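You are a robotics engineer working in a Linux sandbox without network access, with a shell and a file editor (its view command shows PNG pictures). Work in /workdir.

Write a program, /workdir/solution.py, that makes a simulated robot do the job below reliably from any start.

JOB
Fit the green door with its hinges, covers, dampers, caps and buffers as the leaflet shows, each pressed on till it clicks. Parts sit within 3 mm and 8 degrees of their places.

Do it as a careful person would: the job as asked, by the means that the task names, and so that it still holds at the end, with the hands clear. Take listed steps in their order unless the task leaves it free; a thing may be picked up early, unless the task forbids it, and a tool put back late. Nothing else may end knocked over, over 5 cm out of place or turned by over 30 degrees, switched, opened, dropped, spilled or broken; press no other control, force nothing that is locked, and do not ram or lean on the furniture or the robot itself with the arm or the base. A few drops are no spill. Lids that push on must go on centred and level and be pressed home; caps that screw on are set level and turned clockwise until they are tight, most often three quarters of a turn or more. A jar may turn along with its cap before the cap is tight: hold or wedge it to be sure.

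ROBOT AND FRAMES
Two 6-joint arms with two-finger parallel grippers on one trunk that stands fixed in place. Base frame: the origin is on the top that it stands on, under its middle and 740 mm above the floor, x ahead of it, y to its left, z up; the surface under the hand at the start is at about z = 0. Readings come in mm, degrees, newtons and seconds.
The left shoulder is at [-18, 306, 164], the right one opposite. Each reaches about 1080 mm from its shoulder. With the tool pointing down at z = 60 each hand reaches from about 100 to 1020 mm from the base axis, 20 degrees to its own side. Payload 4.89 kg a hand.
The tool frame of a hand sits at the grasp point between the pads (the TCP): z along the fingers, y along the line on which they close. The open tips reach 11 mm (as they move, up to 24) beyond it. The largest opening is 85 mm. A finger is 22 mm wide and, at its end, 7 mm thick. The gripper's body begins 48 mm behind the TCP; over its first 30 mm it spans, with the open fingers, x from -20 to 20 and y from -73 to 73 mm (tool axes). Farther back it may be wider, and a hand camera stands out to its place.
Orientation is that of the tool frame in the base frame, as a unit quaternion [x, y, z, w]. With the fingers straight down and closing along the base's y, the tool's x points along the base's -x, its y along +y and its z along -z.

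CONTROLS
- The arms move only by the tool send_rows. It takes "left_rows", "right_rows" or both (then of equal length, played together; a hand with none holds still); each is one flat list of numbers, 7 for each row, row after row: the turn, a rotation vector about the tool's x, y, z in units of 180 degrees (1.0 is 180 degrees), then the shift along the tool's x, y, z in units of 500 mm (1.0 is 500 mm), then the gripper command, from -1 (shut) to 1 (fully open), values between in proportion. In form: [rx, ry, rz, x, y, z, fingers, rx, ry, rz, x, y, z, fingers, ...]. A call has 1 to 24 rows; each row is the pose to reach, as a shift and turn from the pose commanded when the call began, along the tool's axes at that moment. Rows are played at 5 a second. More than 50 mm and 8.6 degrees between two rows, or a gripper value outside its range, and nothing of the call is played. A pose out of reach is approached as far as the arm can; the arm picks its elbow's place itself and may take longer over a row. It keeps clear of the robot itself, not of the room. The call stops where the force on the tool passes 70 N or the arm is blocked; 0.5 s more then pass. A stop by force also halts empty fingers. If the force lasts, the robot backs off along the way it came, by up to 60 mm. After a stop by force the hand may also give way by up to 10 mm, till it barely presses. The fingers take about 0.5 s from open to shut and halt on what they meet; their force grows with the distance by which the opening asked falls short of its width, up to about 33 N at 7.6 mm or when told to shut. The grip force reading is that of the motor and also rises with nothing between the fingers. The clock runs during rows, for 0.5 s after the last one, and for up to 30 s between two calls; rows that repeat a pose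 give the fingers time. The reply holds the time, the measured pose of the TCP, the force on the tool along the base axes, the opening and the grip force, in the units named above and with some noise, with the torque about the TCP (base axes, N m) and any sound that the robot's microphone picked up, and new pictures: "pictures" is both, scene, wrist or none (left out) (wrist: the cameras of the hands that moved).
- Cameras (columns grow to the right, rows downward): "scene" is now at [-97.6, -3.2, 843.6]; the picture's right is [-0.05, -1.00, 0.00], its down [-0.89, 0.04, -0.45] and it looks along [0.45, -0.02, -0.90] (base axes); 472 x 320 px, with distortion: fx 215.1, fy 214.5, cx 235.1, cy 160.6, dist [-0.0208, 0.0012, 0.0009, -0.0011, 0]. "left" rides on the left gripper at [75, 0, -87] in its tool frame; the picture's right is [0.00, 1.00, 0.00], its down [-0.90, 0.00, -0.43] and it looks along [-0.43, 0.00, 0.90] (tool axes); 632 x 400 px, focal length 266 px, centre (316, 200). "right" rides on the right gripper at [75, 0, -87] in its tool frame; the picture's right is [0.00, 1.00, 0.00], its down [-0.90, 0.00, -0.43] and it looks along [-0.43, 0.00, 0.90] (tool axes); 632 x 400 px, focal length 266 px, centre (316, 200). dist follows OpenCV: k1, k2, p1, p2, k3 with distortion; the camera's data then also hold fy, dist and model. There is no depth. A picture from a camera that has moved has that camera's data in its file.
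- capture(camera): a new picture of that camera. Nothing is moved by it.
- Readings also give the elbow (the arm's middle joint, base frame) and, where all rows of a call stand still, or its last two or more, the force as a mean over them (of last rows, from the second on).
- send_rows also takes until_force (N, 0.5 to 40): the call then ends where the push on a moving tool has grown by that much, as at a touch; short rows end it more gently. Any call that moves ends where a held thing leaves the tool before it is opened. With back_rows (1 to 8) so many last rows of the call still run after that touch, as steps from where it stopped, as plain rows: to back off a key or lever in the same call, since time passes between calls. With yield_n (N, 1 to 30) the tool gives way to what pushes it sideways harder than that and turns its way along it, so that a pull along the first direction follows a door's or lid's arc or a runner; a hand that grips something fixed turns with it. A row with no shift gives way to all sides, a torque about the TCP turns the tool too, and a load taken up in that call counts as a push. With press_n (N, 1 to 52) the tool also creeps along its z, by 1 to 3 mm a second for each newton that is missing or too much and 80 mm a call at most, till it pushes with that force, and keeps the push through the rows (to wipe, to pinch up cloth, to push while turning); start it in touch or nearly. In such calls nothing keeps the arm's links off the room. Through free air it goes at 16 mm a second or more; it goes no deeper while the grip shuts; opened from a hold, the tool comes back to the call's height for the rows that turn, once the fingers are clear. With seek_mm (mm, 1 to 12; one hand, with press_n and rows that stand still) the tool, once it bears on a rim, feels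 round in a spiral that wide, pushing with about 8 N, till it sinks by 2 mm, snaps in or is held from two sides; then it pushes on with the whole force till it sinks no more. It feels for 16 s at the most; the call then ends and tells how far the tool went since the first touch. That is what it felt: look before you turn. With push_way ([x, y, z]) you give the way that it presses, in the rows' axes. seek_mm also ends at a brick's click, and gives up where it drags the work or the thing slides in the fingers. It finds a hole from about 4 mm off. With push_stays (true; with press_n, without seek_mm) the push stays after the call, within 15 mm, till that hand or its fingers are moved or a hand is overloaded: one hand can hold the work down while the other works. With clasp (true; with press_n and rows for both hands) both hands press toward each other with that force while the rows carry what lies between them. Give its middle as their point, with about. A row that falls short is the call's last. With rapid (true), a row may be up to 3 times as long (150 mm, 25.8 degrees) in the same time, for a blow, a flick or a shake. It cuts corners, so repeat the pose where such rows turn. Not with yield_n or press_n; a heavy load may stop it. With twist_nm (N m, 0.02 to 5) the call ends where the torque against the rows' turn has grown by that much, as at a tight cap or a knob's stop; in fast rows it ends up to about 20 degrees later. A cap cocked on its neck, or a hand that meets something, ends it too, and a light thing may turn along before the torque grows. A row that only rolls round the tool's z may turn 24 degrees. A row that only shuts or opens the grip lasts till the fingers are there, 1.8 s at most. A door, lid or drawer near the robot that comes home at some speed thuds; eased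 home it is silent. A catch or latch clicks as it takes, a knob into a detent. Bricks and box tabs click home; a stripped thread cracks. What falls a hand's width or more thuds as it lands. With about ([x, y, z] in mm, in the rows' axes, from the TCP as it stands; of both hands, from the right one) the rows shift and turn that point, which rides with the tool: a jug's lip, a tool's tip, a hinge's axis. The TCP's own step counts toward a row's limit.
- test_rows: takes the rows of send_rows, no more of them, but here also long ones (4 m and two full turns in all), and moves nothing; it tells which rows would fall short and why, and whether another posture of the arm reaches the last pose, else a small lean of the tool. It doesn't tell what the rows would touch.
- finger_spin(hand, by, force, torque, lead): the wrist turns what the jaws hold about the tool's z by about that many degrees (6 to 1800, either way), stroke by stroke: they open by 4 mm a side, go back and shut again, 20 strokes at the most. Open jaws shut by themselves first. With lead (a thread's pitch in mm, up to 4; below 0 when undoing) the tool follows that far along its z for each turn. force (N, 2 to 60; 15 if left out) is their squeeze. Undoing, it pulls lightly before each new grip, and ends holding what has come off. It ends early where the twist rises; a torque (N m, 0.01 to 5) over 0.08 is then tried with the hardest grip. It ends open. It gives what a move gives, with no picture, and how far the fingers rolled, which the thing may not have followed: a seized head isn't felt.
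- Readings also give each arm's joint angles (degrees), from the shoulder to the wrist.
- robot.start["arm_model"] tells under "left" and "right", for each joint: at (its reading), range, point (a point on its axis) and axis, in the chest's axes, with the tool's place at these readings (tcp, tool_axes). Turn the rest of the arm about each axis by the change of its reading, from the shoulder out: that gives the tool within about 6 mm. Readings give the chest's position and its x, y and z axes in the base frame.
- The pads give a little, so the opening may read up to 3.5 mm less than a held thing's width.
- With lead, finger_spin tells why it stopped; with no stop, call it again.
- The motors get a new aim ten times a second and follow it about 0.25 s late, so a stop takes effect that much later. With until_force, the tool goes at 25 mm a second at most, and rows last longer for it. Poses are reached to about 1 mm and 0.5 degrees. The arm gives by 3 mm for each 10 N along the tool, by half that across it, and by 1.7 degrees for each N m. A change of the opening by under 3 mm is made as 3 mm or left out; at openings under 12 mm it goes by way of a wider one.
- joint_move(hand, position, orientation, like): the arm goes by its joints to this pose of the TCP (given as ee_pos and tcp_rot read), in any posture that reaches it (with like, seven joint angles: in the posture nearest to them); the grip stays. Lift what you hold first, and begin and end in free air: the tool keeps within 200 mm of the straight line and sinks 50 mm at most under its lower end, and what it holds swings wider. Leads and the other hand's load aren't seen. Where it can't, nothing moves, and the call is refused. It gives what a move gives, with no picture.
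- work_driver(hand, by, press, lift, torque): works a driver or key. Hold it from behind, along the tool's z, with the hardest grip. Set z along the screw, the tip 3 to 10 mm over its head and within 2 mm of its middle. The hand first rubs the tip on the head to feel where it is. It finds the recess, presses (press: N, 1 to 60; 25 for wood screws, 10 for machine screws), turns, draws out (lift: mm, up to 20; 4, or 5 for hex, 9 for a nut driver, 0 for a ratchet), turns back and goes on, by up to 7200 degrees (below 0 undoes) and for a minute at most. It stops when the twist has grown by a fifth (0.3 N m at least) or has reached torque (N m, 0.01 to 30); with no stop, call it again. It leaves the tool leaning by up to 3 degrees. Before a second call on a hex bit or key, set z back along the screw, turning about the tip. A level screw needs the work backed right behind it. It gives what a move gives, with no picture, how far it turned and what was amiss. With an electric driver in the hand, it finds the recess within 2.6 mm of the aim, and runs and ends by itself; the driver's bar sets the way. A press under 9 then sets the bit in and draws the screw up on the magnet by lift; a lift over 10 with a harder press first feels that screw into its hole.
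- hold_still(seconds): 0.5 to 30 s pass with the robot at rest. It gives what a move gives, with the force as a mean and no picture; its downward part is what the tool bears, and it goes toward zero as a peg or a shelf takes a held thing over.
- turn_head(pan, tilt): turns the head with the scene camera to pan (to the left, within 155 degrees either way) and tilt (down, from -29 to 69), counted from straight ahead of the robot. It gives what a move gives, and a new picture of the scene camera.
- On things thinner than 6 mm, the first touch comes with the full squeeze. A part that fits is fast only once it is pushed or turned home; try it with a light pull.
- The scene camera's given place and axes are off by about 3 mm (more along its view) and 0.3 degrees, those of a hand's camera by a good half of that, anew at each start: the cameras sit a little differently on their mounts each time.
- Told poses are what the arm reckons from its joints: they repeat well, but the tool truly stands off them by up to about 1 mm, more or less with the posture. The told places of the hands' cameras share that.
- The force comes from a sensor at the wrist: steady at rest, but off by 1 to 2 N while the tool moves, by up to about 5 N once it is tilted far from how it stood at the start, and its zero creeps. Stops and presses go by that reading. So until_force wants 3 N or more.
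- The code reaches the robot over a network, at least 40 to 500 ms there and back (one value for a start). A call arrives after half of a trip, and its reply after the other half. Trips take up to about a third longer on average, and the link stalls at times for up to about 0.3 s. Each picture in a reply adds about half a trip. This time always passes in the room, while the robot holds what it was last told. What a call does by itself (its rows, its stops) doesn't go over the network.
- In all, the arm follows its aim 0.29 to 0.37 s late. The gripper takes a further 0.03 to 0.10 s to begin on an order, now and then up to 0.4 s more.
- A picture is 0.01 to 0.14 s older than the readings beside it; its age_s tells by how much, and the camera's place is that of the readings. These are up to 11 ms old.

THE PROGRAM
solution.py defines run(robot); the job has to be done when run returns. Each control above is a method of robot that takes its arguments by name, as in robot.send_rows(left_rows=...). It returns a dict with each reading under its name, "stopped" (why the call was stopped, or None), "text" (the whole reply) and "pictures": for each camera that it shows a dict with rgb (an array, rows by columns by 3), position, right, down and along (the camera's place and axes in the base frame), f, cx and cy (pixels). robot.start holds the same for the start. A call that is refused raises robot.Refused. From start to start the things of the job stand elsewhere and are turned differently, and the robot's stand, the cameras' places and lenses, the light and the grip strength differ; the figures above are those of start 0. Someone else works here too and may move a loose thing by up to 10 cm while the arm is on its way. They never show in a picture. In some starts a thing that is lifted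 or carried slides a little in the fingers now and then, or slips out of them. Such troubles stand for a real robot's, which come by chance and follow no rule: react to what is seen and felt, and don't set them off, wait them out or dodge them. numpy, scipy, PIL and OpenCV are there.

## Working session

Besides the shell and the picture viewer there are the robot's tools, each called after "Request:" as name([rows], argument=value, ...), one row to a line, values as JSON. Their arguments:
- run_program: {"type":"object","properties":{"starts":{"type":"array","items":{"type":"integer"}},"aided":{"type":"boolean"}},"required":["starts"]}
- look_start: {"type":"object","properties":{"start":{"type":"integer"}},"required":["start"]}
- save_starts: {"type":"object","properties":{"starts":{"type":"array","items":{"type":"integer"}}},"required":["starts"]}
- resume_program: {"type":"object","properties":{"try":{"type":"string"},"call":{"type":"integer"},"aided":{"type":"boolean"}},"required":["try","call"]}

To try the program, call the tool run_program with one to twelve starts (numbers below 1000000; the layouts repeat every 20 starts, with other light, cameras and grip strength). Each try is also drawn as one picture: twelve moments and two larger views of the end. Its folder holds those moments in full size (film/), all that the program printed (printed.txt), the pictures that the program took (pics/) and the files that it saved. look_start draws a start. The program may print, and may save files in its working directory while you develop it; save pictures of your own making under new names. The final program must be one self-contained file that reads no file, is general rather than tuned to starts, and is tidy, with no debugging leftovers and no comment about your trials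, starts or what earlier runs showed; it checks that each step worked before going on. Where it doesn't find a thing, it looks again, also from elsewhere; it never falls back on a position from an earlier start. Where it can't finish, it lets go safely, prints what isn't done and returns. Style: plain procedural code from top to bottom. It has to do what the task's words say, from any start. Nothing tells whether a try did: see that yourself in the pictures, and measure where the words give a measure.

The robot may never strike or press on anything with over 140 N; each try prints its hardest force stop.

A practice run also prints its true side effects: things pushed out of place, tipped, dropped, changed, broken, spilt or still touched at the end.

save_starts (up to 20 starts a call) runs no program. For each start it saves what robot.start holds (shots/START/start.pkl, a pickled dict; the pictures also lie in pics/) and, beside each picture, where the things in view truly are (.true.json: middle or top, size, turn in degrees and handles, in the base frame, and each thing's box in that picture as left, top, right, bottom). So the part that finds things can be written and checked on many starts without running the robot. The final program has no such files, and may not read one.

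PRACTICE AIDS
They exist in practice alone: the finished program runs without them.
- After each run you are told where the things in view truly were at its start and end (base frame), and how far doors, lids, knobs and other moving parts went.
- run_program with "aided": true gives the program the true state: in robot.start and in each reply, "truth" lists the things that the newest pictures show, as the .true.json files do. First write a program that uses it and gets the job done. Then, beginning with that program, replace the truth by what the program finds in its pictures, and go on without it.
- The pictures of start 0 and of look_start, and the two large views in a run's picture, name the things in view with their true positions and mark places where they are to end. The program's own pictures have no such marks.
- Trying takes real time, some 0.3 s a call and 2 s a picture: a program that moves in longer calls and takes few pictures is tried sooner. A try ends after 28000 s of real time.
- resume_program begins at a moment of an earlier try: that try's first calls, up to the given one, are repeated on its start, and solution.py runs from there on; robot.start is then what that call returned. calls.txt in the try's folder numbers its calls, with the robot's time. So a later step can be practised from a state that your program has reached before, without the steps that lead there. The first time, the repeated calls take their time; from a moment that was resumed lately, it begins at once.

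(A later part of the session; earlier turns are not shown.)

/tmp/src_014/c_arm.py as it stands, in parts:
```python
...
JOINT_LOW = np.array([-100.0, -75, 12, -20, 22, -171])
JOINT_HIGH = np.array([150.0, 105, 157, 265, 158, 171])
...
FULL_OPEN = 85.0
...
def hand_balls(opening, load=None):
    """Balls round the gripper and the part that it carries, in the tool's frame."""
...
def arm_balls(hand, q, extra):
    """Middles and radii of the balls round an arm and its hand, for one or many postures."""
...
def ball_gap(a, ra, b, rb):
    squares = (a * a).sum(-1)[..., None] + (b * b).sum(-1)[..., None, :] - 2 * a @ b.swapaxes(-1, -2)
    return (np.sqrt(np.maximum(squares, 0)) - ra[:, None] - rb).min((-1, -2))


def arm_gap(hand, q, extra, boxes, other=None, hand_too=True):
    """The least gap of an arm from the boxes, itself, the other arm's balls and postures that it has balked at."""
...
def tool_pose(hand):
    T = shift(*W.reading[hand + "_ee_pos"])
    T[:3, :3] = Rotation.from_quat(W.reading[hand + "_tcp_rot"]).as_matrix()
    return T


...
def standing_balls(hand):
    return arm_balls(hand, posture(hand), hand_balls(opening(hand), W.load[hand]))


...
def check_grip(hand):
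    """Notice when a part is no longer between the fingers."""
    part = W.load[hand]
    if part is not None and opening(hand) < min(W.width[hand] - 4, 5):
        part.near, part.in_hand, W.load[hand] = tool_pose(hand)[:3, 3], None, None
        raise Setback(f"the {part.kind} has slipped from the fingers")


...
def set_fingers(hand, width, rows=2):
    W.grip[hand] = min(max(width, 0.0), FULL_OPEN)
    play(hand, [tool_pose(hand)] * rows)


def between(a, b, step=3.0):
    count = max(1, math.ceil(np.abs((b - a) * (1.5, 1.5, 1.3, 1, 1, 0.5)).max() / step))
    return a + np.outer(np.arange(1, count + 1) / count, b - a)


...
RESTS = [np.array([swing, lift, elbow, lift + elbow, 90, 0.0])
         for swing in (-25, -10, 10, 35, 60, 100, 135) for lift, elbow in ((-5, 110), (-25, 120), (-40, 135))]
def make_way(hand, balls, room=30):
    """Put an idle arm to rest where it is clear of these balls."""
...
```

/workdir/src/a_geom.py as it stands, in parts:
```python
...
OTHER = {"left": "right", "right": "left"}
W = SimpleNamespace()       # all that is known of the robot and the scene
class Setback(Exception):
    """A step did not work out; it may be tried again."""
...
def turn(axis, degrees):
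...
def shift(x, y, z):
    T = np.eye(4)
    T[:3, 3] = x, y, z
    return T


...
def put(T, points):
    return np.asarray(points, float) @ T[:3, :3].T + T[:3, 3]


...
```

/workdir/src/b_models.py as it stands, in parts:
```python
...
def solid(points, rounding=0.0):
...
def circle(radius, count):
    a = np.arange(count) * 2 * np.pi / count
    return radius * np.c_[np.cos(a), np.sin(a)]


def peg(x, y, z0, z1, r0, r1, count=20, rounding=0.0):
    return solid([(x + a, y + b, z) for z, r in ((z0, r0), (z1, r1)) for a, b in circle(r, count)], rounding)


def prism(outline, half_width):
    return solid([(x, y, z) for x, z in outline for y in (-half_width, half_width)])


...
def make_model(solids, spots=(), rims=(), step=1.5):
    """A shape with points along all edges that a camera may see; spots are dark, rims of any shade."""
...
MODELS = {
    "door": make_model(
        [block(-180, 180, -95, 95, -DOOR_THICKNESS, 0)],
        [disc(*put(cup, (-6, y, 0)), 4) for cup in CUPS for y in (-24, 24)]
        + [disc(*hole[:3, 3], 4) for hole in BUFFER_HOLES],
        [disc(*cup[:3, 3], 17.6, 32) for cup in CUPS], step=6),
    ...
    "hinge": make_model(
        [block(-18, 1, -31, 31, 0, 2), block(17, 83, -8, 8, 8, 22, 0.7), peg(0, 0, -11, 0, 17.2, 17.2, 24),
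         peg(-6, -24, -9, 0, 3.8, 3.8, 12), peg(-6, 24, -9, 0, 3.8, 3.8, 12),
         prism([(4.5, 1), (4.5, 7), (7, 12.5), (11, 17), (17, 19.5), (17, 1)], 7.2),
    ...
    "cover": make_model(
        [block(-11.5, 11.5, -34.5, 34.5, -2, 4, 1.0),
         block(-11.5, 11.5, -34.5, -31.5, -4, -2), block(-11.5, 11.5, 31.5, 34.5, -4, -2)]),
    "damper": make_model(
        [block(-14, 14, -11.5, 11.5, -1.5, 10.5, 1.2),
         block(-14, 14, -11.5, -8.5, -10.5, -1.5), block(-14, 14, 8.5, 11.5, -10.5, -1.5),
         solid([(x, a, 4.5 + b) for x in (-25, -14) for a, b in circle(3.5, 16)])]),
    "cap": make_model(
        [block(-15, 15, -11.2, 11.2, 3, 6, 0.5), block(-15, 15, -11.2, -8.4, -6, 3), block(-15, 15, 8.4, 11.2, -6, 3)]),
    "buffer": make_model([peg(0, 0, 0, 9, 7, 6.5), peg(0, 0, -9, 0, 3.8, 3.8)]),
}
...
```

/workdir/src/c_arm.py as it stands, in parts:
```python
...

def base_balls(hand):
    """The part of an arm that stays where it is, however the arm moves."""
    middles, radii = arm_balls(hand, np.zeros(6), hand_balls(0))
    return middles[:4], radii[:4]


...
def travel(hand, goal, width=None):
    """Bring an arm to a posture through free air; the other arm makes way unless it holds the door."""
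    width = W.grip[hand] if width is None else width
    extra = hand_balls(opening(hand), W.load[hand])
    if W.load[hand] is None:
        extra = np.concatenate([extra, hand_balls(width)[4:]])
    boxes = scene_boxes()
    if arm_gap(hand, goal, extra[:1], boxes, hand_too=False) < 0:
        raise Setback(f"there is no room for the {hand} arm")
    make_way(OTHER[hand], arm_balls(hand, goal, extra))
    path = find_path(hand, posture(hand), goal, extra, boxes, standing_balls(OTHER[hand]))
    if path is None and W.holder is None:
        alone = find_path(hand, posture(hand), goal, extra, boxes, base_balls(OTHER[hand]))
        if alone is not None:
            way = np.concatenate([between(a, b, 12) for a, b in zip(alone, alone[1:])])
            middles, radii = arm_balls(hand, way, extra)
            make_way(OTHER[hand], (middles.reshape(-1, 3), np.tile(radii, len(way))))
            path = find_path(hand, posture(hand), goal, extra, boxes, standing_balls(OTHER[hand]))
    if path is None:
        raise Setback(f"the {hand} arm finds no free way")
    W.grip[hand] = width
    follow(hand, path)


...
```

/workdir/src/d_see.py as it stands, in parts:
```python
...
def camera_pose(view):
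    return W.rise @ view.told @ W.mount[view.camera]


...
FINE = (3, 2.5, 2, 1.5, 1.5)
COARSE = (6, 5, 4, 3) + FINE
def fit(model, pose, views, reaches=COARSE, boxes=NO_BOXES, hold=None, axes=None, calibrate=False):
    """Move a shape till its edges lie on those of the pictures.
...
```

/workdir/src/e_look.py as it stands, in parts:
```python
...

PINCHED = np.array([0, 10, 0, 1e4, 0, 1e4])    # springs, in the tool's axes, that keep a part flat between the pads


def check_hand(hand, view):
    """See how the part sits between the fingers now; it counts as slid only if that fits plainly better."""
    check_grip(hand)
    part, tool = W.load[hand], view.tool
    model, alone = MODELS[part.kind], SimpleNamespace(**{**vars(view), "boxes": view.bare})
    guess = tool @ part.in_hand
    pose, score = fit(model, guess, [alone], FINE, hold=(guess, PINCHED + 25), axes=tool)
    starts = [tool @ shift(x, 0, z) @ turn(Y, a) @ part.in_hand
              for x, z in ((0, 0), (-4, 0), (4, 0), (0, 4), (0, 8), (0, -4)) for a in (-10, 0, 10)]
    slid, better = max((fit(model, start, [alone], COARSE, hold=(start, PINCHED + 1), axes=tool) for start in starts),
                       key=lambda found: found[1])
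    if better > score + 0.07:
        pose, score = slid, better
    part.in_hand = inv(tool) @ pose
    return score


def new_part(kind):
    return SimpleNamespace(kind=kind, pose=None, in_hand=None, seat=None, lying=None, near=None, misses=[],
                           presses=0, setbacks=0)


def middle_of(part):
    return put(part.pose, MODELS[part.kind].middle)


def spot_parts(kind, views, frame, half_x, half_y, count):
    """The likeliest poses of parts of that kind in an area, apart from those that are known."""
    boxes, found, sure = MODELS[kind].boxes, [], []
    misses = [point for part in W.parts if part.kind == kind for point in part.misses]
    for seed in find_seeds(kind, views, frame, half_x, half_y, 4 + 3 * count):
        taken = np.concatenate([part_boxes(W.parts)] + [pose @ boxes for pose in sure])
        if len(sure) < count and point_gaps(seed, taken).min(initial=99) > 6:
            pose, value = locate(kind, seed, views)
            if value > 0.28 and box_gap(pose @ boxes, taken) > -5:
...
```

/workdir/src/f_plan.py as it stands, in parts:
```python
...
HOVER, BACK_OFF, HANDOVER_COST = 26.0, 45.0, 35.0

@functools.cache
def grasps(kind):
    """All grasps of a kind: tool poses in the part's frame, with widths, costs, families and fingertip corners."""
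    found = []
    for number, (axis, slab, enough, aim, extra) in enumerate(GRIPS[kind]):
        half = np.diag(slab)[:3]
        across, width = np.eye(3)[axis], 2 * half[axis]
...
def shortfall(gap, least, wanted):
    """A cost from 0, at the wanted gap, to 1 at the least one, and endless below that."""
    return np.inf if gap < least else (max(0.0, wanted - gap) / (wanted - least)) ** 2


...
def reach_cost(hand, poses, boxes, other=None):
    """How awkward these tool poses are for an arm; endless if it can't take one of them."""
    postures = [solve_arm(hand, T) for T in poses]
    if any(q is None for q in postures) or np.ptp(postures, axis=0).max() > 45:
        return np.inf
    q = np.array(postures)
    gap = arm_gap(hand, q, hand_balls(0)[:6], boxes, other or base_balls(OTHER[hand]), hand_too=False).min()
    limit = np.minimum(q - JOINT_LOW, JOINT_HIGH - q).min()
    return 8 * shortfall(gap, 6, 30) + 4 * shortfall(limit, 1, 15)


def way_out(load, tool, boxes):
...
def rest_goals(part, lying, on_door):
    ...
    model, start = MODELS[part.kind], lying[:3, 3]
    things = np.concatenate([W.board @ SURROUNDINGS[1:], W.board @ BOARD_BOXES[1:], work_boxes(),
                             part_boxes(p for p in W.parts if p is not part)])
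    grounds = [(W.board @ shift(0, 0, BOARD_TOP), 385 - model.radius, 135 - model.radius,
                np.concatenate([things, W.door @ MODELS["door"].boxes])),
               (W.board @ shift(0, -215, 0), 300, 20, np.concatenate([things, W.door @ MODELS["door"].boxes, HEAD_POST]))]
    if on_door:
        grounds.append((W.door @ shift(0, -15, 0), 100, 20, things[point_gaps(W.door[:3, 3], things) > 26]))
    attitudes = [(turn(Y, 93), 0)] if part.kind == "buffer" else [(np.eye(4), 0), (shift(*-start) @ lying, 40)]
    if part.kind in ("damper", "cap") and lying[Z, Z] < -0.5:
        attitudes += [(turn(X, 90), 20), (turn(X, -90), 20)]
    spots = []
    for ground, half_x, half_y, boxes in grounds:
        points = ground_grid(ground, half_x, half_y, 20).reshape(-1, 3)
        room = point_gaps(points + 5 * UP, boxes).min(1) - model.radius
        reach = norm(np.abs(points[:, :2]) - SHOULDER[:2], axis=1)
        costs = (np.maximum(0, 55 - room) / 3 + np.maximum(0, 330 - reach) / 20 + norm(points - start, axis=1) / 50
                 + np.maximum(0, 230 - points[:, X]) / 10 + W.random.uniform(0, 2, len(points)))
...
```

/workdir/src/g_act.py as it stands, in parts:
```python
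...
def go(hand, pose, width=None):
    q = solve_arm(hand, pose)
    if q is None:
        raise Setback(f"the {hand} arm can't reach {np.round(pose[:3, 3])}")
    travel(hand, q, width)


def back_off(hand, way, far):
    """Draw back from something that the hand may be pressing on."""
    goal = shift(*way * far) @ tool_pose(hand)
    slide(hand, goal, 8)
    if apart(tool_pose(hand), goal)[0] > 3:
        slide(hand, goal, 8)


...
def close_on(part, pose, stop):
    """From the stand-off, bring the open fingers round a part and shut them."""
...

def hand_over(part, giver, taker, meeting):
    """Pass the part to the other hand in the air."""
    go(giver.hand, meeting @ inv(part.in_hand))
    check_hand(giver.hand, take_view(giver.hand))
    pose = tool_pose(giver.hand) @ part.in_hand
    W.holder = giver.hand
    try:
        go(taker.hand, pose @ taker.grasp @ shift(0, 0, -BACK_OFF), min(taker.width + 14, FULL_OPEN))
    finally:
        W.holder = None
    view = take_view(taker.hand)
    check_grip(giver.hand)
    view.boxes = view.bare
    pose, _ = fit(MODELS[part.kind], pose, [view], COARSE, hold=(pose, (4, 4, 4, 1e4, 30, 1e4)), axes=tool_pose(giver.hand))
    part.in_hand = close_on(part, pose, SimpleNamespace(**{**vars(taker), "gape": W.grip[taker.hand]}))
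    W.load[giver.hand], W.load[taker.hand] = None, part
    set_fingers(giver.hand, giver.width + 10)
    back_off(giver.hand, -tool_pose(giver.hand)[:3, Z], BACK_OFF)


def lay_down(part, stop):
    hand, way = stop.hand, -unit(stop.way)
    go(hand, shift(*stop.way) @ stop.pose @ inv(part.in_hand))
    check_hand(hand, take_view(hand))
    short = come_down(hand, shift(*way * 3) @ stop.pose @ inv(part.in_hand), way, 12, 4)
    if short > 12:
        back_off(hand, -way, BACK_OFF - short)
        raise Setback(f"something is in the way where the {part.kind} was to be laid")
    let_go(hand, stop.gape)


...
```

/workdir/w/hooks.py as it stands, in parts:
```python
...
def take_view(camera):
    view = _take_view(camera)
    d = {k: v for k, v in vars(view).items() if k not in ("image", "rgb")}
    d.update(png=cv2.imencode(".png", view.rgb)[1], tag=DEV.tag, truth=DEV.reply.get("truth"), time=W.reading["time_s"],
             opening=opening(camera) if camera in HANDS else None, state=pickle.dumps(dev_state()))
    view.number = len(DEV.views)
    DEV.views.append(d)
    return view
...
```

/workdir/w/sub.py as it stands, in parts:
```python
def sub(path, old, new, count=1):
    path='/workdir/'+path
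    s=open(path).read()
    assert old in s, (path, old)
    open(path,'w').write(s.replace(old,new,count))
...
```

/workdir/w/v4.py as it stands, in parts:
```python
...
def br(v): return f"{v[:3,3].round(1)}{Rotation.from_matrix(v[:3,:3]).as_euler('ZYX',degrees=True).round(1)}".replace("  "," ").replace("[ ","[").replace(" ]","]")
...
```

```bash
cd /workdir && cat > /tmp/e7.py <<'P'
exec(open('/workdir/w/sub.py').read())
sub('src/b_models.py','-2, 4, 1.0)','-2, 4, 1.7)')
sub('src/b_models.py','-1.5, 10.5, 1.2)','-1.5, 10.5, 1.7)')
sub('src/b_models.py','for a, b in circle(3.5, 16)])])','for a, b in circle(3.5, 16)], 1.0)])')
sub('src/b_models.py','3, 6, 0.5)','3, 6, 0.6)')
sub('src/b_models.py','make_model([peg(0, 0, 0, 9, 7, 6.5), peg(0, 0, -9, 0, 3.8, 3.8)])','make_model([peg(0, 0, 0, 9, 7, rounding=1.8), peg(0, 0, -9, 0, 3.8, rounding=1.5)])')
between('src/b_models.py','def peg(','def prism','''def peg(x, y, z0, z1, radius, count=20, rounding=0.0):
    return solid([(x + a, y + b, z) for z in (z0, z1) for a, b in circle(radius, count)], rounding)


''')
sub('src/b_models.py','17.2, 17.2, 24','17.2, 24')
sub('src/b_models.py','3.8, 3.8, 12','3.8, 12',2)
between('src/e_look.py','PINCHED =','def new_part','''def check_hand(hand, view):
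    """See how the part sits between the fingers now.

    One camera can't tell a shift along its line of sight, so a part that has plainly moved is taken to have slid down.
    """
    check_grip(hand)
    part, tool = W.load[hand], view.tool
    model, alone = MODELS[part.kind], SimpleNamespace(**{**vars(view), "boxes": view.bare})
    guess = tool @ part.in_hand
    middle = put(guess, model.middle)
    x, _, z = (middle - camera_pose(view)[:3, 3]) @ tool[:3, :3]
    sight = shift(*middle - tool[:3, 3]) @ tool @ turn(Y, math.degrees(math.atan2(x, z)))

    def fit_from(move, reaches, stiffness):
        start = sight @ move @ inv(sight) @ guess
        return fit(model, start, [alone], reaches, hold=(start, (stiffness, 10, 60, 1e4, 4 * stiffness, 1e4)), axes=sight)

    pose, score = fit_from(np.eye(4), COARSE[3:], 15)
    down, tries = -sight[Z, :3], []
    for across, degrees in itertools.product((-5, -2.5, 0, 2.5, 5, 8), (-12, 0, 12)):
        across *= np.sign(down[X])
        tries.append(fit_from(shift(across, 0, 0) @ turn(Y, degrees), COARSE[2:], 2))
    slid, better = max(tries, key=lambda found: found[1])
    if better > score + 0.1:
        pose, score = slid, better
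    move = inv(sight) @ pose @ inv(guess) @ sight
    if move[X, 3] * np.sign(down[X]) > 1.8 and abs(down[X]) > 0.35:
        deeper = move[X, 3] * down[Z] / down[X]
        pose, score = fit_from(shift(0, 0, deeper - move[Z, 3]) @ move, FINE, 15)
    part.in_hand = inv(tool) @ pose
    return score


''')
between('src/g_act.py','def hand_over','def lay_down','''def hand_over(part, giver, taker, meeting):
    """Pass the part to the other hand in the air."""
    go(giver.hand, meeting @ inv(part.in_hand))
    views = [take_view(giver.hand)]
    check_hand(giver.hand, views[0])
    pose, model = tool_pose(giver.hand) @ part.in_hand, MODELS[part.kind]
    W.holder = giver.hand
    try:
        go(taker.hand, pose @ taker.grasp @ shift(0, 0, -BACK_OFF), min(taker.width + 14, FULL_OPEN))
    finally:
        W.holder = None
    views.append(take_view(taker.hand))
    check_grip(giver.hand)
    for view in views:
        view.boxes = view.bare
    pose, _ = fit(model, pose, views, COARSE, hold=(pose, (2, 2, 2, 1e4, 30, 1e4)), axes=views[0].tool)
    pose, _ = fit(model, pose, views[1:], FINE, hold=(pose, (15, 15, 15, 1e4, 1e4, 1e4)))
    part.in_hand = close_on(part, pose, SimpleNamespace(**{**vars(taker), "gape": W.grip[taker.hand]}))
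    W.load[giver.hand], W.load[taker.hand] = None, part
    set_fingers(giver.hand, giver.width + 10)
    back_off(giver.hand, -tool_pose(giver.hand)[:3, Z], BACK_OFF)


''')
sub('src/f_plan.py','''    attitudes = [(turn(Y, 93), 0)] if part.kind == "buffer" else [(np.eye(4), 0), (shift(*-start) @ lying, 40)]
''','''    attitudes = [(turn(Y, 90 * (part.kind == "buffer")), 0), (shift(*-start) @ lying, 40)]
''')
# the other arm's shoulder
sub('src/c_arm.py','''def base_balls(hand):
    """The part of an arm that stays where it is, however the arm moves."""
    middles, radii = arm_balls(hand, np.zeros(6), hand_balls(0))
    return middles[:4], radii[:4]
''','''@functools.cache
def base_balls(hand, count=4):
    """The part of an arm that stays where it is, however the arm moves; with more balls, its shoulder at rest too."""
    middles, radii = arm_balls(hand, RESTS[6], hand_balls(0))
    return middles[:count], radii[:count]
''')
sub('src/f_plan.py','''    gap = arm_gap(hand, q, hand_balls(0)[:6], boxes, other or base_balls(OTHER[hand]), hand_too=False).min()
    limit = np.minimum(q - JOINT_LOW, JOINT_HIGH - q).min()
    return 8 * shortfall(gap, 6, 30) + 4 * shortfall(limit, 1, 15)
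''','''    gap = arm_gap(hand, q, hand_balls(0)[:6], boxes, other or base_balls(OTHER[hand]), hand_too=False).min()
    shoulder = ball_gap(*arm_balls(hand, q[0], hand_balls(0)[:6]), *base_balls(OTHER[hand], 9))
    limit = np.minimum(q - JOINT_LOW, JOINT_HIGH - q).min()
    return 8 * shortfall(gap, 6, 30) + 4 * shortfall(limit, 1, 15) + min(60, 2 * max(0, 30 - shoulder))
''')
sub('src/c_arm.py','''    make_way(OTHER[hand], arm_balls(hand, goal, extra))
    path =''','''    make_way(OTHER[hand], arm_balls(hand, goal, extra), 65)
    if ball_gap(*arm_balls(hand, goal, extra), *standing_balls(OTHER[hand])) < 4 and W.holder is None:
        W.balked[hand].append(goal)
        raise Setback(f"the {OTHER[hand]} arm can't get out of the way")
    path =''')
sub('w/v4.py','''print(n,W.load[h].kind,f"{s:.2f}",br(inv(b)@W.load[h].in_hand),'| was',re.sub(r' o\\S+','',m[3]))''','''v=views[n]; p=W.load[h]
            def err(T):
                mine=put(v.tool@T,MODELS[p.kind].middle)
                return '' if not v.truth else ((min((np.array(o['centre']) for o in v.truth),key=lambda c:norm(c-mine))-mine)@v.tool[:3,:3]).round(1)
            print(n,p.kind,f"{s:.2f}",br(inv(b)@p.in_hand),'err',err(b),'->',err(p.in_hand),f'{time.time()-t:.1f}s')''')
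P
python3 /tmp/e7.py; python3 w/v4.py c 015_start5 015_start7 | sed -E 's/\. / /g; s/\.\]/]/g; s/ +/ /g' | awk 'NR<=45';  python3 w/v4.py c 014_start5 | head -8
```

```text
30 hinge 0.72 [-0.7 -0.6 -0.2][0 0.3 -0] err [ 1.2 -0.4 -0.4] -> [ 0.5 0.2 -0.9] 0.2s
32 hinge 0.74 [-0.2 0.1 -0][0 0.3 -0] err [-0.4 0.4 -0.3] -> [-0.6 0.3 -0.5] 0.3s
38 hinge 0.72 [0.9 -0.3 0.7][0 0.6 -0] err [-0.2 0.4 -0.5] -> [ 0.7 0.7 -0.1] 0.2s
40 hinge 0.75 [0.2 -0.3 -0][0 -0 0] err [ 1 0 -0.6] -> [ 1.2 0.4 -0.6] 0.3s
46 cover 0.72 [-0.7 -1 0.5][0 -0 -0.7] err [ 0.8 -0.8 -1.6] -> [ 1.8 -0.1 -1.1] 0.1s
48 cover 0.73 [0.1 -0.2 0.1][0 -0 -0.1] err [ 1.1 0.7 -1.2] -> [ 1.3 0.6 -1.1] 0.1s
53 cover 0.68 [-0.3 -0 0.4][0 0 0] err [ 0.3 -0.5 0.8] -> [ 0.7 -0.5 1 ] 0.2s
55 cover 0.57 [-0.3 0 0.4][0 0.3 0] err [-3 0.1 5.6] -> [-2.6 0.1 5.9] 0.2s
63 damper 0.72 [0.1 -0.2 0][0 0.1 0] err [-0.2 -0.3 -0.8] -> [-0.1 -0.1 -0.8] 0.2s
65 damper 0.72 [0.1 -0.2 0.1][0 -0.1 0] err [-0.1 0.2 -0.2] -> [ 0 0.4 -0.1] 0.1s
70 damper 0.55 [-0 -0.3 -0][0 0 -0] err [ 0.5 -0.3 2 ] -> [0.5 0.1 1.9] 0.2s
72 damper 0.67 [-0.1 -0.1 -0][0 -0 -0] err [ 2.5 -0.1 -0.8] -> [ 2.4 0 -0.8] 0.1s
77 cap 0.74 [-0.1 0.4 0.1][0 -0.2 0] err [ 0.5 0.3 -0.8] -> [ 0.6 0.6 -0.7] 0.1s
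79 cap 0.75 [-0.4 0.1 0.3][0 0 0] err [-0.2 0.1 -1 ] -> [ 0.2 0.2 -0.8] 0.1s
84 cap 0.70 [-1.2 -0.1 0.9][0 0.1 0] err [-1.5 -0.2 -0.9] -> [-0.3 -0.3 -0 ] 0.1s
86 cap 0.73 [0.1 0.1 -0.1][0 0 0] err [-0.5 -0.3 0.4] -> [-0.6 -0.2 0.3] 0.1s
91 buffer 0.50 [0.5 -0 1][0 -11.7 -0] err [ 0.7 -0.2 0.4] -> [-0.3 -0.2 -0.2] 0.1s
93 buffer 0.28 [-0.1 -0.2 -7.9][0 0.1 -0] err [ 7.5 0.1 -2.8] -> [ 7.4 0.2 -10.7] 0.1s
95 buffer 0.38 [-0.1 -0 -0][-0 0 -0] err [ 3.2 0.6 -2.7] -> [ 3.2 0.6 -2.8] 0.1s
101 buffer 0.42 [4.2 0.1 -3.8][0 -0.2 0] err [ 0.1 0.6 -0.9] -> [-3.7 0.5 -5.1] 0.1s
103 buffer 0.20 [0.2 -0 -0.1][0 12 -0] err [-8.3 0.1 -0.5] -> [-8.5 0.1 -0.6] 0.1s
105 buffer 0.33 [-0 -0 0][0 -0 0] err [ 0.1 -0.5 0.8] -> [ 0.1 -0.5 0.9] 0.1s
23 hinge 0.75 [-0.2 0.8 -0.3][-0 0.1 -0] err [-0.2 0.1 0.3] -> [-0.5 -0.6 -0 ] 0.3s
25 hinge 0.78 [0.1 -0.3 -0.1][0 -0.2 -0] err [-0.6 -0.2 -0.9] -> [-0.6 0.1 -0.9] 0.3s
49 hinge 0.50 [0.1 -0.6 0.2][0 -0 -0] err [-0.5 0.3 -0.8] -> [-0.4 0.9 -0.7] 0.2s
51 hinge 0.50 [-0 -0.5 -0.2][0 -0.1 -0] err [-0.2 -0 -0.3] -> [-0.4 0.5 -0.4] 0.3s
59 cover 0.64 [-0.4 0 -0.3][0 0.1 -0] err [ 0.7 -0.3 1 ] -> [ 0.3 -0.3 0.7] 0.2s
61 cover 0.69 [-0.1 -0.1 0][0 -2 -0] err [ 1.3 -0.1 -1.6] -> [ 1.3 -0.1 -1.5] 0.2s
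66 cover 0.71 [0.1 1.3 -0.7][0 0 -0.7] err [ 0.4 0.4 -0.3] -> [-0.9 0.3 -1 ] 0.1s
68 cover 0.62 [0.1 -0 -0][-0 -0 -0] err [ 0.9 0.5 -1.5] -> [ 0.9 0.4 -1.5] 0.1s
73 damper 0.71 [-0.1 0.1 0][0 0.1 0] err [ 0.4 -0.7 0.2] -> [ 0.5 -0.6 0.3] 0.1s
75 damper 0.68 [0 -0 -0][-0 0.1 0] err [ 0.5 0.4 -0.5] -> [ 0.5 0.4 -0.5] 0.1s
80 damper 0.57 [1.3 -0.8 0.7][0 0 -0] err [-1.8 -0.6 -0.2] -> [-0.4 0.2 0.4] 0.2s
82 damper 0.69 [-0.3 0.3 -0.1][0 -0 -0] err [ 1.2 1.3 -1.7] -> [ 0.9 1.1 -1.8] 0.2s
87 cap 0.74 [-0.3 -0.5 0.2][-0 -0.2 0] err [-0.9 0.3 -1 ] -> [-0.6 -0.2 -0.8] 0.1s
89 cap 0.76 [-0.1 0.2 0.1][0 0.1 0] err [-0.4 0.2 0.2] -> [-0.4 0.4 0.2] 0.1s
96 cap 0.70 [0 0 -0][-0 -0.1 0] err [ 0.8 -0.1 -0.2] -> [ 0.7 -0.1 -0.2] 0.1s
98 cap 0.75 [-0.1 -0.1 0][-0 -0.2 0] err [ 1.1 -0.3 0.3] -> [ 1.2 -0.4 0.4] 0.1s
103 buffer 0.48 [0.5 -0.5 0.9][-0 -0.4 0] err [ 0.7 0.1 -0.8] -> [-0.2 -0.3 -1.3] 0.1s
105 buffer 0.39 [-4.1 -0.1 2.7][-0 -0 -0] err [-5.2 0 -0.4] -> [-1.1 -0.1 2.3] 0.1s
106 buffer 0.36 [-0 -0.1 0][0 -0 0] err [-2.1 -0.1 3.3] -> [-2.1 -0.2 3.3] 0.1s
107 buffer 0.36 [-0 -0.1 0][0 -0 0] err [-2.1 -0.1 3.3] -> [-2.1 -0.2 3.3] 0.1s
108 buffer 0.40 [-0 -0.1 0][0 -0 0] err [-2.1 -0.1 3.3] -> [-2.1 -0.2 3.3] 0.1s
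109 buffer 0.39 [-0 -0.1 0][0 -0 0] err [-2.1 -0.1 3.3] -> [-2.1 -0.2 3.3] 0.1s
110 buffer 0.38 [-0 -0.1 0][0 -0 0] err [-2.1 -0.1 3.3] -> [-2.1 -0.3 3.3] 0.1s
23 hinge 0.51 [0.4 -0.2 -6.7][-0. -10.6  0.] err  ->  0.3s
25 hinge 0.57 [0.1 -0.3 0.2][0.  0.2 -0.] err  ->  0.3s
31 hinge 0.48 [0.2 -0.3 0.2][-0.  0.4 0.] err  ->  0.3s
33 hinge 0.73 [-0.7 -0.5 -0.7][-0. -0.3 0.] err  ->  0.3s
39 cover 0.65 [0.7 0.2 -0.1][0. -0. -0.2] err  ->  0.1s
41 cover 0.70 [0.1 0.1 -0.][-0. -0. -0.3] err  ->  0.1s
46 cover 0.56 [0.3 -0.2 -0.5][0. -0.3 0.] err  ->  0.2s
47 cover 0.53 [-0.1 0.  0.2][-0.  0.1 -0.] err  ->  0.2s
```

```bash
cd /workdir; wc -l src/*.py; ls w runs; cat build.sh; cat src/a_geom.py src/b_models.py
```

```text
   147 src/a_geom.py
   180 src/b_models.py
   326 src/c_arm.py
   246 src/d_see.py
   208 src/d_tparts.py
   318 src/e_look.py
   398 src/f_plan.py
   233 src/g_act.py
   159 src/z_run.py
  2215 total
runs:
002_start1
003_start3
004_start3
005_start5
006_start5
007_start5
008_start0
008_start1
008_start2
008_start3
009_start10
009_start12
009_start16
009_start17
009_start4
009_start8
010_start1
010_start3
011_start0
011_start1
012_start0
013_start7
014_start5
014_start6
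015_start5
015_start7

w:
a.png
b.png
c5.npy
c5f.npy
dev.py
f0.py
fake.py
fit0.py
hooks.py
k.py
kin.py
lg.sh
lib0.py
lib1.py
lib2.py
m1.py
m2.py
m3.py
m4.py
meas.py
mont.py
o1
o2
scenes0.png
scenes1.png
state0.pkl
state1.pkl
state10.pkl
state12.pkl
state16.pkl
state17.pkl
state2.pkl
state3.pkl
state4.pkl
state8.pkl
sub.py
sum.py
t1.py
t10.py
t2.py
t3.py
t4.py
t5.py
t6.py
t7.py
t8.py
t9.py
u1.py
u2.py
u3.py
u4.py
v1.py
v2.py
v3.py
v4.py
v5.py
v6.py
v7.py
v8.py
v9.py
x1.py
x2.py
x3.py
#!/bin/bash
# build.sh            -> clean solution.py ; build.sh dev [experiment.py] -> with hooks
cd /workdir
python3 - "$@" <<'P'
import glob,sys
parts=[open(f).read().strip('\n') for f in sorted(glob.glob('src/[a-z]_*.py'))]
if len(sys.argv)>1:
    parts+= [open(f).read().strip('\n') for f in ['w/hooks.py']+sys.argv[2:]]
open('solution.py','w').write('\n\n\n'.join(parts)+'\n')
P
python3 -c "import ast;ast.parse(open('solution.py').read())" && wc -l solution.py
"""Fit a cupboard door with its hinges, covers, dampers, caps and buffers.

Lengths are in mm, angles in degrees, forces in newtons. A pose is a 4 x 4 matrix. A box is a
4 x 4 matrix that maps the cube from -1 to 1 onto it.
"""
import contextlib
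import functools
import itertools
import math
from types import SimpleNamespace

import cv2
import numpy as np
from numpy.linalg import inv, norm
from scipy.optimize import linprog
from scipy.spatial import ConvexHull
from scipy.spatial.transform import Rotation

X, Y, Z = 0, 1, 2
HANDS = ("left", "right")
OTHER = {"left": "right", "right": "left"}
W = SimpleNamespace()       # all that is known of the robot and the scene


class Setback(Exception):
    """A step did not work out; it may be tried again."""


class NoView(Setback):
    """No camera can be brought to where it would see a place."""


# ---------------------------------------------------------------- geometry

def turn(axis, degrees):
    a = np.radians(degrees)
    i, j = (axis + 1) % 3, (axis + 2) % 3
    T = np.zeros(np.shape(a) + (4, 4))
    T[..., axis, axis] = T[..., 3, 3] = 1
    T[..., i, i] = T[..., j, j] = np.cos(a)
    T[..., j, i] = np.sin(a)
    T[..., i, j] = -np.sin(a)
    return T


def shift(x, y, z):
    T = np.eye(4)
    T[:3, 3] = x, y, z
    return T


def spin(vector):
    T = np.eye(4)
    T[:3, :3] = Rotation.from_rotvec(vector, degrees=True).as_matrix()
    return T


def rotation_vector(T):
    return Rotation.from_matrix(T[..., :3, :3]).as_rotvec(degrees=True)


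def put(T, points):
    return np.asarray(points, float) @ T[:3, :3].T + T[:3, 3]


def unit(v):
    return v / (norm(v, axis=-1, keepdims=True) + 1e-12)


def angle(a, b):
    return math.degrees(math.acos(np.clip(unit(np.asarray(a, float)) @ unit(np.asarray(b, float)), -1, 1)))


def heading(T):
    return math.degrees(math.atan2(T[1, 0], T[0, 0]))


def apart(A, B):
    """Distance and angle between two poses."""
    return norm(A[:3, 3] - B[:3, 3]), norm(rotation_vector(inv(A) @ B))


def box(x0, x1, y0, y1, z0, z1):
    return shift((x0 + x1) / 2, (y0 + y1) / 2, (z0 + z1) / 2) @ np.diag(
        [abs(x1 - x0) / 2, abs(y1 - y0) / 2, abs(z1 - z0) / 2, 1])


CUBE = np.array(list(itertools.product((-1.0, 1.0), repeat=3)))
NO_BOXES = np.zeros((0, 4, 4))
DOWN = np.diag([-1.0, 1, -1, 1])        # the tool with its fingers straight down
UP = np.array([0.0, 0, 1])


def corners(boxes):
    return CUBE @ boxes[..., :3, :3].swapaxes(-1, -2) + boxes[..., None, :3, 3]


def point_gaps(points, boxes):
    """Distance of each point from each box, negative inside."""
    half = norm(boxes[:, :3, :3], axis=1)
    axes = (boxes[:, :3, :3] / half[:, None]).transpose(1, 0, 2)
    local = (points @ axes.reshape(3, -1)).reshape(points.shape[:-1] + half.shape)
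    out = np.abs(local - np.einsum("mi,imj->mj", boxes[:, :3, 3], axes)) - half
    over = np.maximum(out, 0)
    return np.sqrt(np.einsum("...i,...i", over, over)) + np.minimum(out.max(-1), 0)


def box_gap(A, B, far=25.0):
    """The least gap between two sets of boxes (by separating axes), up to `far`."""
    if not len(A) or not len(B):
        return far
    radius = norm(A[:, :3, :3], axis=(1, 2))
    i, j = np.nonzero(point_gaps(A[:, :3, 3], B) < radius[:, None] + far)
    if not len(i):
        return far
    a, b = A[i, :3, :3], B[j, :3, :3]
    ea, eb = a.swapaxes(1, 2), b.swapaxes(1, 2)
    axes = unit(np.concatenate([ea, eb, np.cross(ea[:, :, None], eb[:, None]).reshape(-1, 9, 3)], 1))
    gap = (np.abs(axes @ (A[i, :3, 3:] - B[j, :3, 3:]))[..., 0]
           - np.abs(axes @ a).sum(2) - np.abs(axes @ b).sum(2))
    return min(far, np.where(norm(axes, axis=2) > 0.99, gap, -np.inf).max(1).min())


def crossings(starts, ways, boxes):
    """After what multiple of its way each ray enters each box and leaves it."""
    back = inv(boxes)
    start = starts @ back[:, :3, :3].swapaxes(1, 2) + back[:, None, :3, 3]
    way = ways @ back[:, :3, :3].swapaxes(1, 2) + 1e-12
    a, b = (-1 - start) / way, (1 - start) / way
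    return np.minimum(a, b).max(2), np.maximum(a, b).min(2)


def clearances(points, boxes):
    """How high each point is over the boxes below it; it may seem to be sunk into one a little."""
    enter, leave = crossings(points, -UP[None], boxes)
    return np.where((enter < leave) & (enter > -4), enter, 99).min(0)


def behind_boxes(points, eye, boxes):
    """Which of the points are hidden from the eye by one of the boxes."""
    if not len(boxes) or not len(points):
        return np.zeros(len(points), bool)
    middle = points.mean(0)
    line = eye + np.linspace(0, 1, 12)[:, None] * (middle - eye)
    slack = norm(points - middle, axis=1).max() + norm(middle - eye) / 20
    enter, leave = crossings(eye[None], points - eye, boxes[point_gaps(line, boxes).min(0) < slack])
    return (np.maximum(enter, 0) < np.minimum(leave, 1)).any(0)
# ---------------------------------------------------------------- shapes of the things

def solid(points, rounding=0.0):
    points = np.array(points, float)
    hull = ConvexHull(points)
    low, high = points.min(0), points.max(0)
    return SimpleNamespace(points=points, hull=hull, rounding=rounding,
                           planes=np.unique(hull.equations.round(5) + 0.0, axis=0),
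                           box=box(low[X], high[X], low[Y], high[Y], low[Z], high[Z]))


def block(x0, x1, y0, y1, z0, z1, rounding=0.0):
    return solid(list(itertools.product((x0, x1), (y0, y1), (z0, z1))), rounding)


def circle(radius, count):
    a = np.arange(count) * 2 * np.pi / count
    return radius * np.c_[np.cos(a), np.sin(a)]


def peg(x, y, z0, z1, radius, count=20, rounding=0.0):
    return solid([(x + a, y + b, z) for z in (z0, z1) for a, b in circle(radius, count)], rounding)


def prism(outline, half_width):
    return solid([(x, y, z) for x, z in outline for y in (-half_width, half_width)])


def disc(x, y, z, radius, count=12):
    """Outline of a round mark, as a polygon whose sides have their middles on the circle."""
    return np.c_[circle(radius / math.cos(math.pi / count), count) + (x, y), np.full(count, z)]


def within(solids, points):
    inside = np.zeros(len(points), bool)
    for s in solids:
        inside |= (points @ s.planes[:, :3].T + s.planes[:, 3]).max(1) < 0
    return inside


SHARP, SMOOTH, SPOT, RIM = 0, 1, 2, 3


def make_model(solids, spots=(), rims=(), step=1.5):
    """A shape with points along all edges that a camera may see; spots are dark, rims of any shade."""
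    rows = []

    def along(a, b):
        count = max(1, round(norm(b - a) / step))
        return a + np.outer((np.arange(count) + 0.5) / count, b - a)

    for s in solids:
        for i, triangle in enumerate(s.hull.simplices):
            for k, j in enumerate(s.hull.neighbors[i]):
                n1, n2 = s.hull.equations[i, :3], s.hull.equations[j, :3]
                if j < i or n1 @ n2 > 0.9999:
                    continue
                a, b = s.points[np.delete(triangle, k)]
                points = along(a, b)
                for p, q in ((n1, n2), (n2, n1)):
                    points = points[~within(solids, points + 0.2 * unit(p - q * (p @ q)) - 0.02 * q)]
                style = (SHARP, s.rounding) if n1 @ n2 < 0.8 else (SMOOTH, 0)
                rows += [np.r_[p, unit(b - a), n1, n2, style] for p in points]
    for outlines, style in ((spots, SPOT), (rims, RIM)):
        for outline in outlines:
            for a, b in zip(outline, np.roll(outline, -1, 0)):
                rows += [np.r_[p, unit(b - a), UP, UP, style, 0] for p in along(a, b)]
    rows = np.array(rows)
    points = np.concatenate([s.points for s in solids])
    middle = (points.min(0) + points.max(0)) / 2
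    return SimpleNamespace(solids=solids, boxes=np.array([s.box for s in solids]), points=points, middle=middle,
                           radius=norm(points - middle, axis=1).max(), at=rows[:, :3], along=rows[:, 3:6],
                           n1=rows[:, 6:9], n2=rows[:, 9:12], style=rows[:, 12], rounding=rows[:, 13:])


# The door and the board have their long sides along x. The door's origin is on its top, the board's on the
# table. A hinge's origin is the middle of its cup, level with the door's top; its arm runs along x.
DOOR_THICKNESS, BOARD_TOP, STRIP_TOP, JIG_TOP = 19.0, 9.0, 15.0, 25.0
CUPS = [shift(x, 72.5, 0) @ turn(Z, 90) for x in (-115, 115)]
BUFFER_HOLES = [shift(x, -73, 0) for x in (-158, 158)]
JIG_BORES = [shift(x, 54.6, JIG_TOP) @ turn(Z, 90) for x in (-258, 258)]
HINGE_DOTS = [(-6, -24, 2, 2.85), (-6, 24, 2, 2.85), (60, 0, 22, 3.95), (74, 0, 22, 2.9)]
HINGE_SLOT = np.array([(25, -4, 22), (43, -4, 22), (43, 4, 22), (25, 4, 22.0)])

MODELS = {
    "door": make_model(
        [block(-180, 180, -95, 95, -DOOR_THICKNESS, 0)],
        [disc(*put(cup, (-6, y, 0)), 4) for cup in CUPS for y in (-24, 24)]
        + [disc(*hole[:3, 3], 4) for hole in BUFFER_HOLES],
        [disc(*cup[:3, 3], 17.6, 32) for cup in CUPS], step=6),
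    "board": make_model(
        [block(-400, 400, -150, 150, 0, BOARD_TOP)]
        + [block(s * 100, s * 140, -125, 55, BOARD_TOP, STRIP_TOP) for s in (-1, 1)]
        + [block(s * 215, s * 385, 25, 95, BOARD_TOP, JIG_TOP) for s in (-1, 1)],
        [disc(*put(bore, (-6, y, 0)), 4) for bore in JIG_BORES for y in (-24, 24)]
        + [disc(x, 55, JIG_TOP, 4) for x in (-353, 353)],
        [disc(*bore[:3, 3], 17.8, 24) for bore in JIG_BORES], step=8),
    "hinge": make_model(
        [block(-18, 1, -31, 31, 0, 2), block(17, 83, -8, 8, 8, 22, 0.7), peg(0, 0, -11, 0, 17.2, 24),
         peg(-6, -24, -9, 0, 3.8, 12), peg(-6, 24, -9, 0, 3.8, 12),
         prism([(4.5, 1), (4.5, 7), (7, 12.5), (11, 17), (17, 19.5), (17, 1)], 7.2),
         prism([(17, 1), (26, 1), (29.5, 8), (17, 8)], 7.2)],
        [disc(*dot) for dot in HINGE_DOTS] + [HINGE_SLOT], step=2),
    "cover": make_model(
        [block(-11.5, 11.5, -34.5, 34.5, -2, 4, 1.7),
         block(-11.5, 11.5, -34.5, -31.5, -4, -2), block(-11.5, 11.5, 31.5, 34.5, -4, -2)]),
    "damper": make_model(
        [block(-14, 14, -11.5, 11.5, -1.5, 10.5, 1.7),
         block(-14, 14, -11.5, -8.5, -10.5, -1.5), block(-14, 14, 8.5, 11.5, -10.5, -1.5),
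         solid([(x, a, 4.5 + b) for x in (-25, -14) for a, b in circle(3.5, 16)], 1.0)]),
    "cap": make_model(
        [block(-15, 15, -11.2, 11.2, 3, 6, 0.6), block(-15, 15, -11.2, -8.4, -6, 3), block(-15, 15, 8.4, 11.2, -6, 3)]),
    "buffer": make_model([peg(0, 0, 0, 9, 7, rounding=1.8), peg(0, 0, -9, 0, 3.8, rounding=1.5)]),
}

# What stands round the board, in the board's axes.
LEAFLET = shift(0, 163, 0) @ turn(X, -28.7) @ box(-212, 212, 0, 10, 0, 305)
SURROUNDINGS = np.array([
    box(-700, 1500, -450, 400, -100, 0),        # table
    LEAFLET, box(-212, 212, 260, 400, 0, 170),  # leaflet and its stand
    box(-700, 1500, 365, 600, 0, 1200),         # wall behind
    box(-800, -590, -1200, 400, 0, 1200),       # wall to the left
    box(-700, 1500, 105, 400, 620, 1200), box(-700, 1500, 240, 400, 480, 620),      # shelf and its brackets
    box(545, 1500, -340, 400, 0, 60), box(680, 1500, -340, 400, 0, 170),            # the next bench
    box(620, 1500, 85, 400, 0, 130), box(620, 1500, 150, 400, 0, 275),              # and its leaflet
])
HEAD_POST = np.array([box(-50, 50, -50, 50, 0, 70), box(-110, 80, -30, 30, 65, 110),
                      shift(-2, 0, 100) @ turn(Y, -9) @ box(-26, 26, -26, 26, 0, 700),
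                      box(-220, -40, -90, 90, 740, 950)])


# The board with the wide bores of its jigs left open.
BOARD_BOXES = np.array(
    [*MODELS["board"].boxes[:3]]
    + [box(s * x0, s * x1, y0, y1, BOARD_TOP, z) for s in (-1, 1) for x0, x1, y0, y1, z in (
        (215, 240, 25, 95, JIG_TOP), (276, 385, 25, 95, JIG_TOP), (240, 276, 25, 36.6, JIG_TOP),
        (240, 276, 72.6, 95, JIG_TOP), (240, 276, 36, 73, JIG_TOP - 13))]
    + [bore @ turn(Z, a) @ box(17.8, 26, -8, 8, -13, 0) for bore in JIG_BORES for a in range(0, 360, 30) if a % 90])

# Where each kind of part belongs on the door.
SEATS = {
    "hinge": CUPS,
    "cover": [cup @ shift(-8.5, 0, 4.3) for cup in CUPS],
    "damper": [cup @ shift(33.9, 0, 23.5) for cup in CUPS],
    "cap": [cup @ shift(65.9, 0, 18.5) for cup in CUPS],
    "buffer": BUFFER_HOLES,
}


def assembly(middle=MODELS["door"].middle, radius=np.inf):
    """The door and the parts that are fast on it, as one shape, with its edges within a radius of a point."""
    pieces = [(MODELS["door"], np.eye(4))] + [(MODELS[p.kind], p.seat) for p in W.parts if p.seat is not None]
    points = np.concatenate([put(T, m.at) for m, T in pieces])
    near = norm(points - middle, axis=1) < radius
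    whole = SimpleNamespace(middle=middle, at=points[near])
    whole.solids = [SimpleNamespace(planes=s.planes @ inv(T)) for m, T in pieces for s in m.solids]
    for name in "along", "n1", "n2":
        setattr(whole, name, np.concatenate([getattr(m, name) @ T[:3, :3].T for m, T in pieces])[near])
    for name in "style", "rounding":
        setattr(whole, name, np.concatenate([getattr(m, name) for m, _ in pieces])[near])
    return whole


def free_seats(kind):
    taken = [p.seat[:3, 3] for p in W.parts if p.kind == kind and p.seat is not None]
    return [seat for seat in SEATS[kind] if all(norm(seat[:3, 3] - point) > 20 for point in taken)]


def fixed_boxes():
    return np.concatenate([W.board @ SURROUNDINGS, HEAD_POST, W.board @ BOARD_BOXES])


def part_boxes(parts):
    return np.concatenate([NO_BOXES] + [p.pose @ MODELS[p.kind].boxes for p in parts if p.pose is not None])


def scene_boxes(without=None):
    """Boxes round all that stands on or by the table, but for the part named."""
    door = NO_BOXES if W.door is None else W.door @ MODELS["door"].boxes
    return np.concatenate([fixed_boxes(), door, part_boxes(p for p in W.parts if p is not without)])
```

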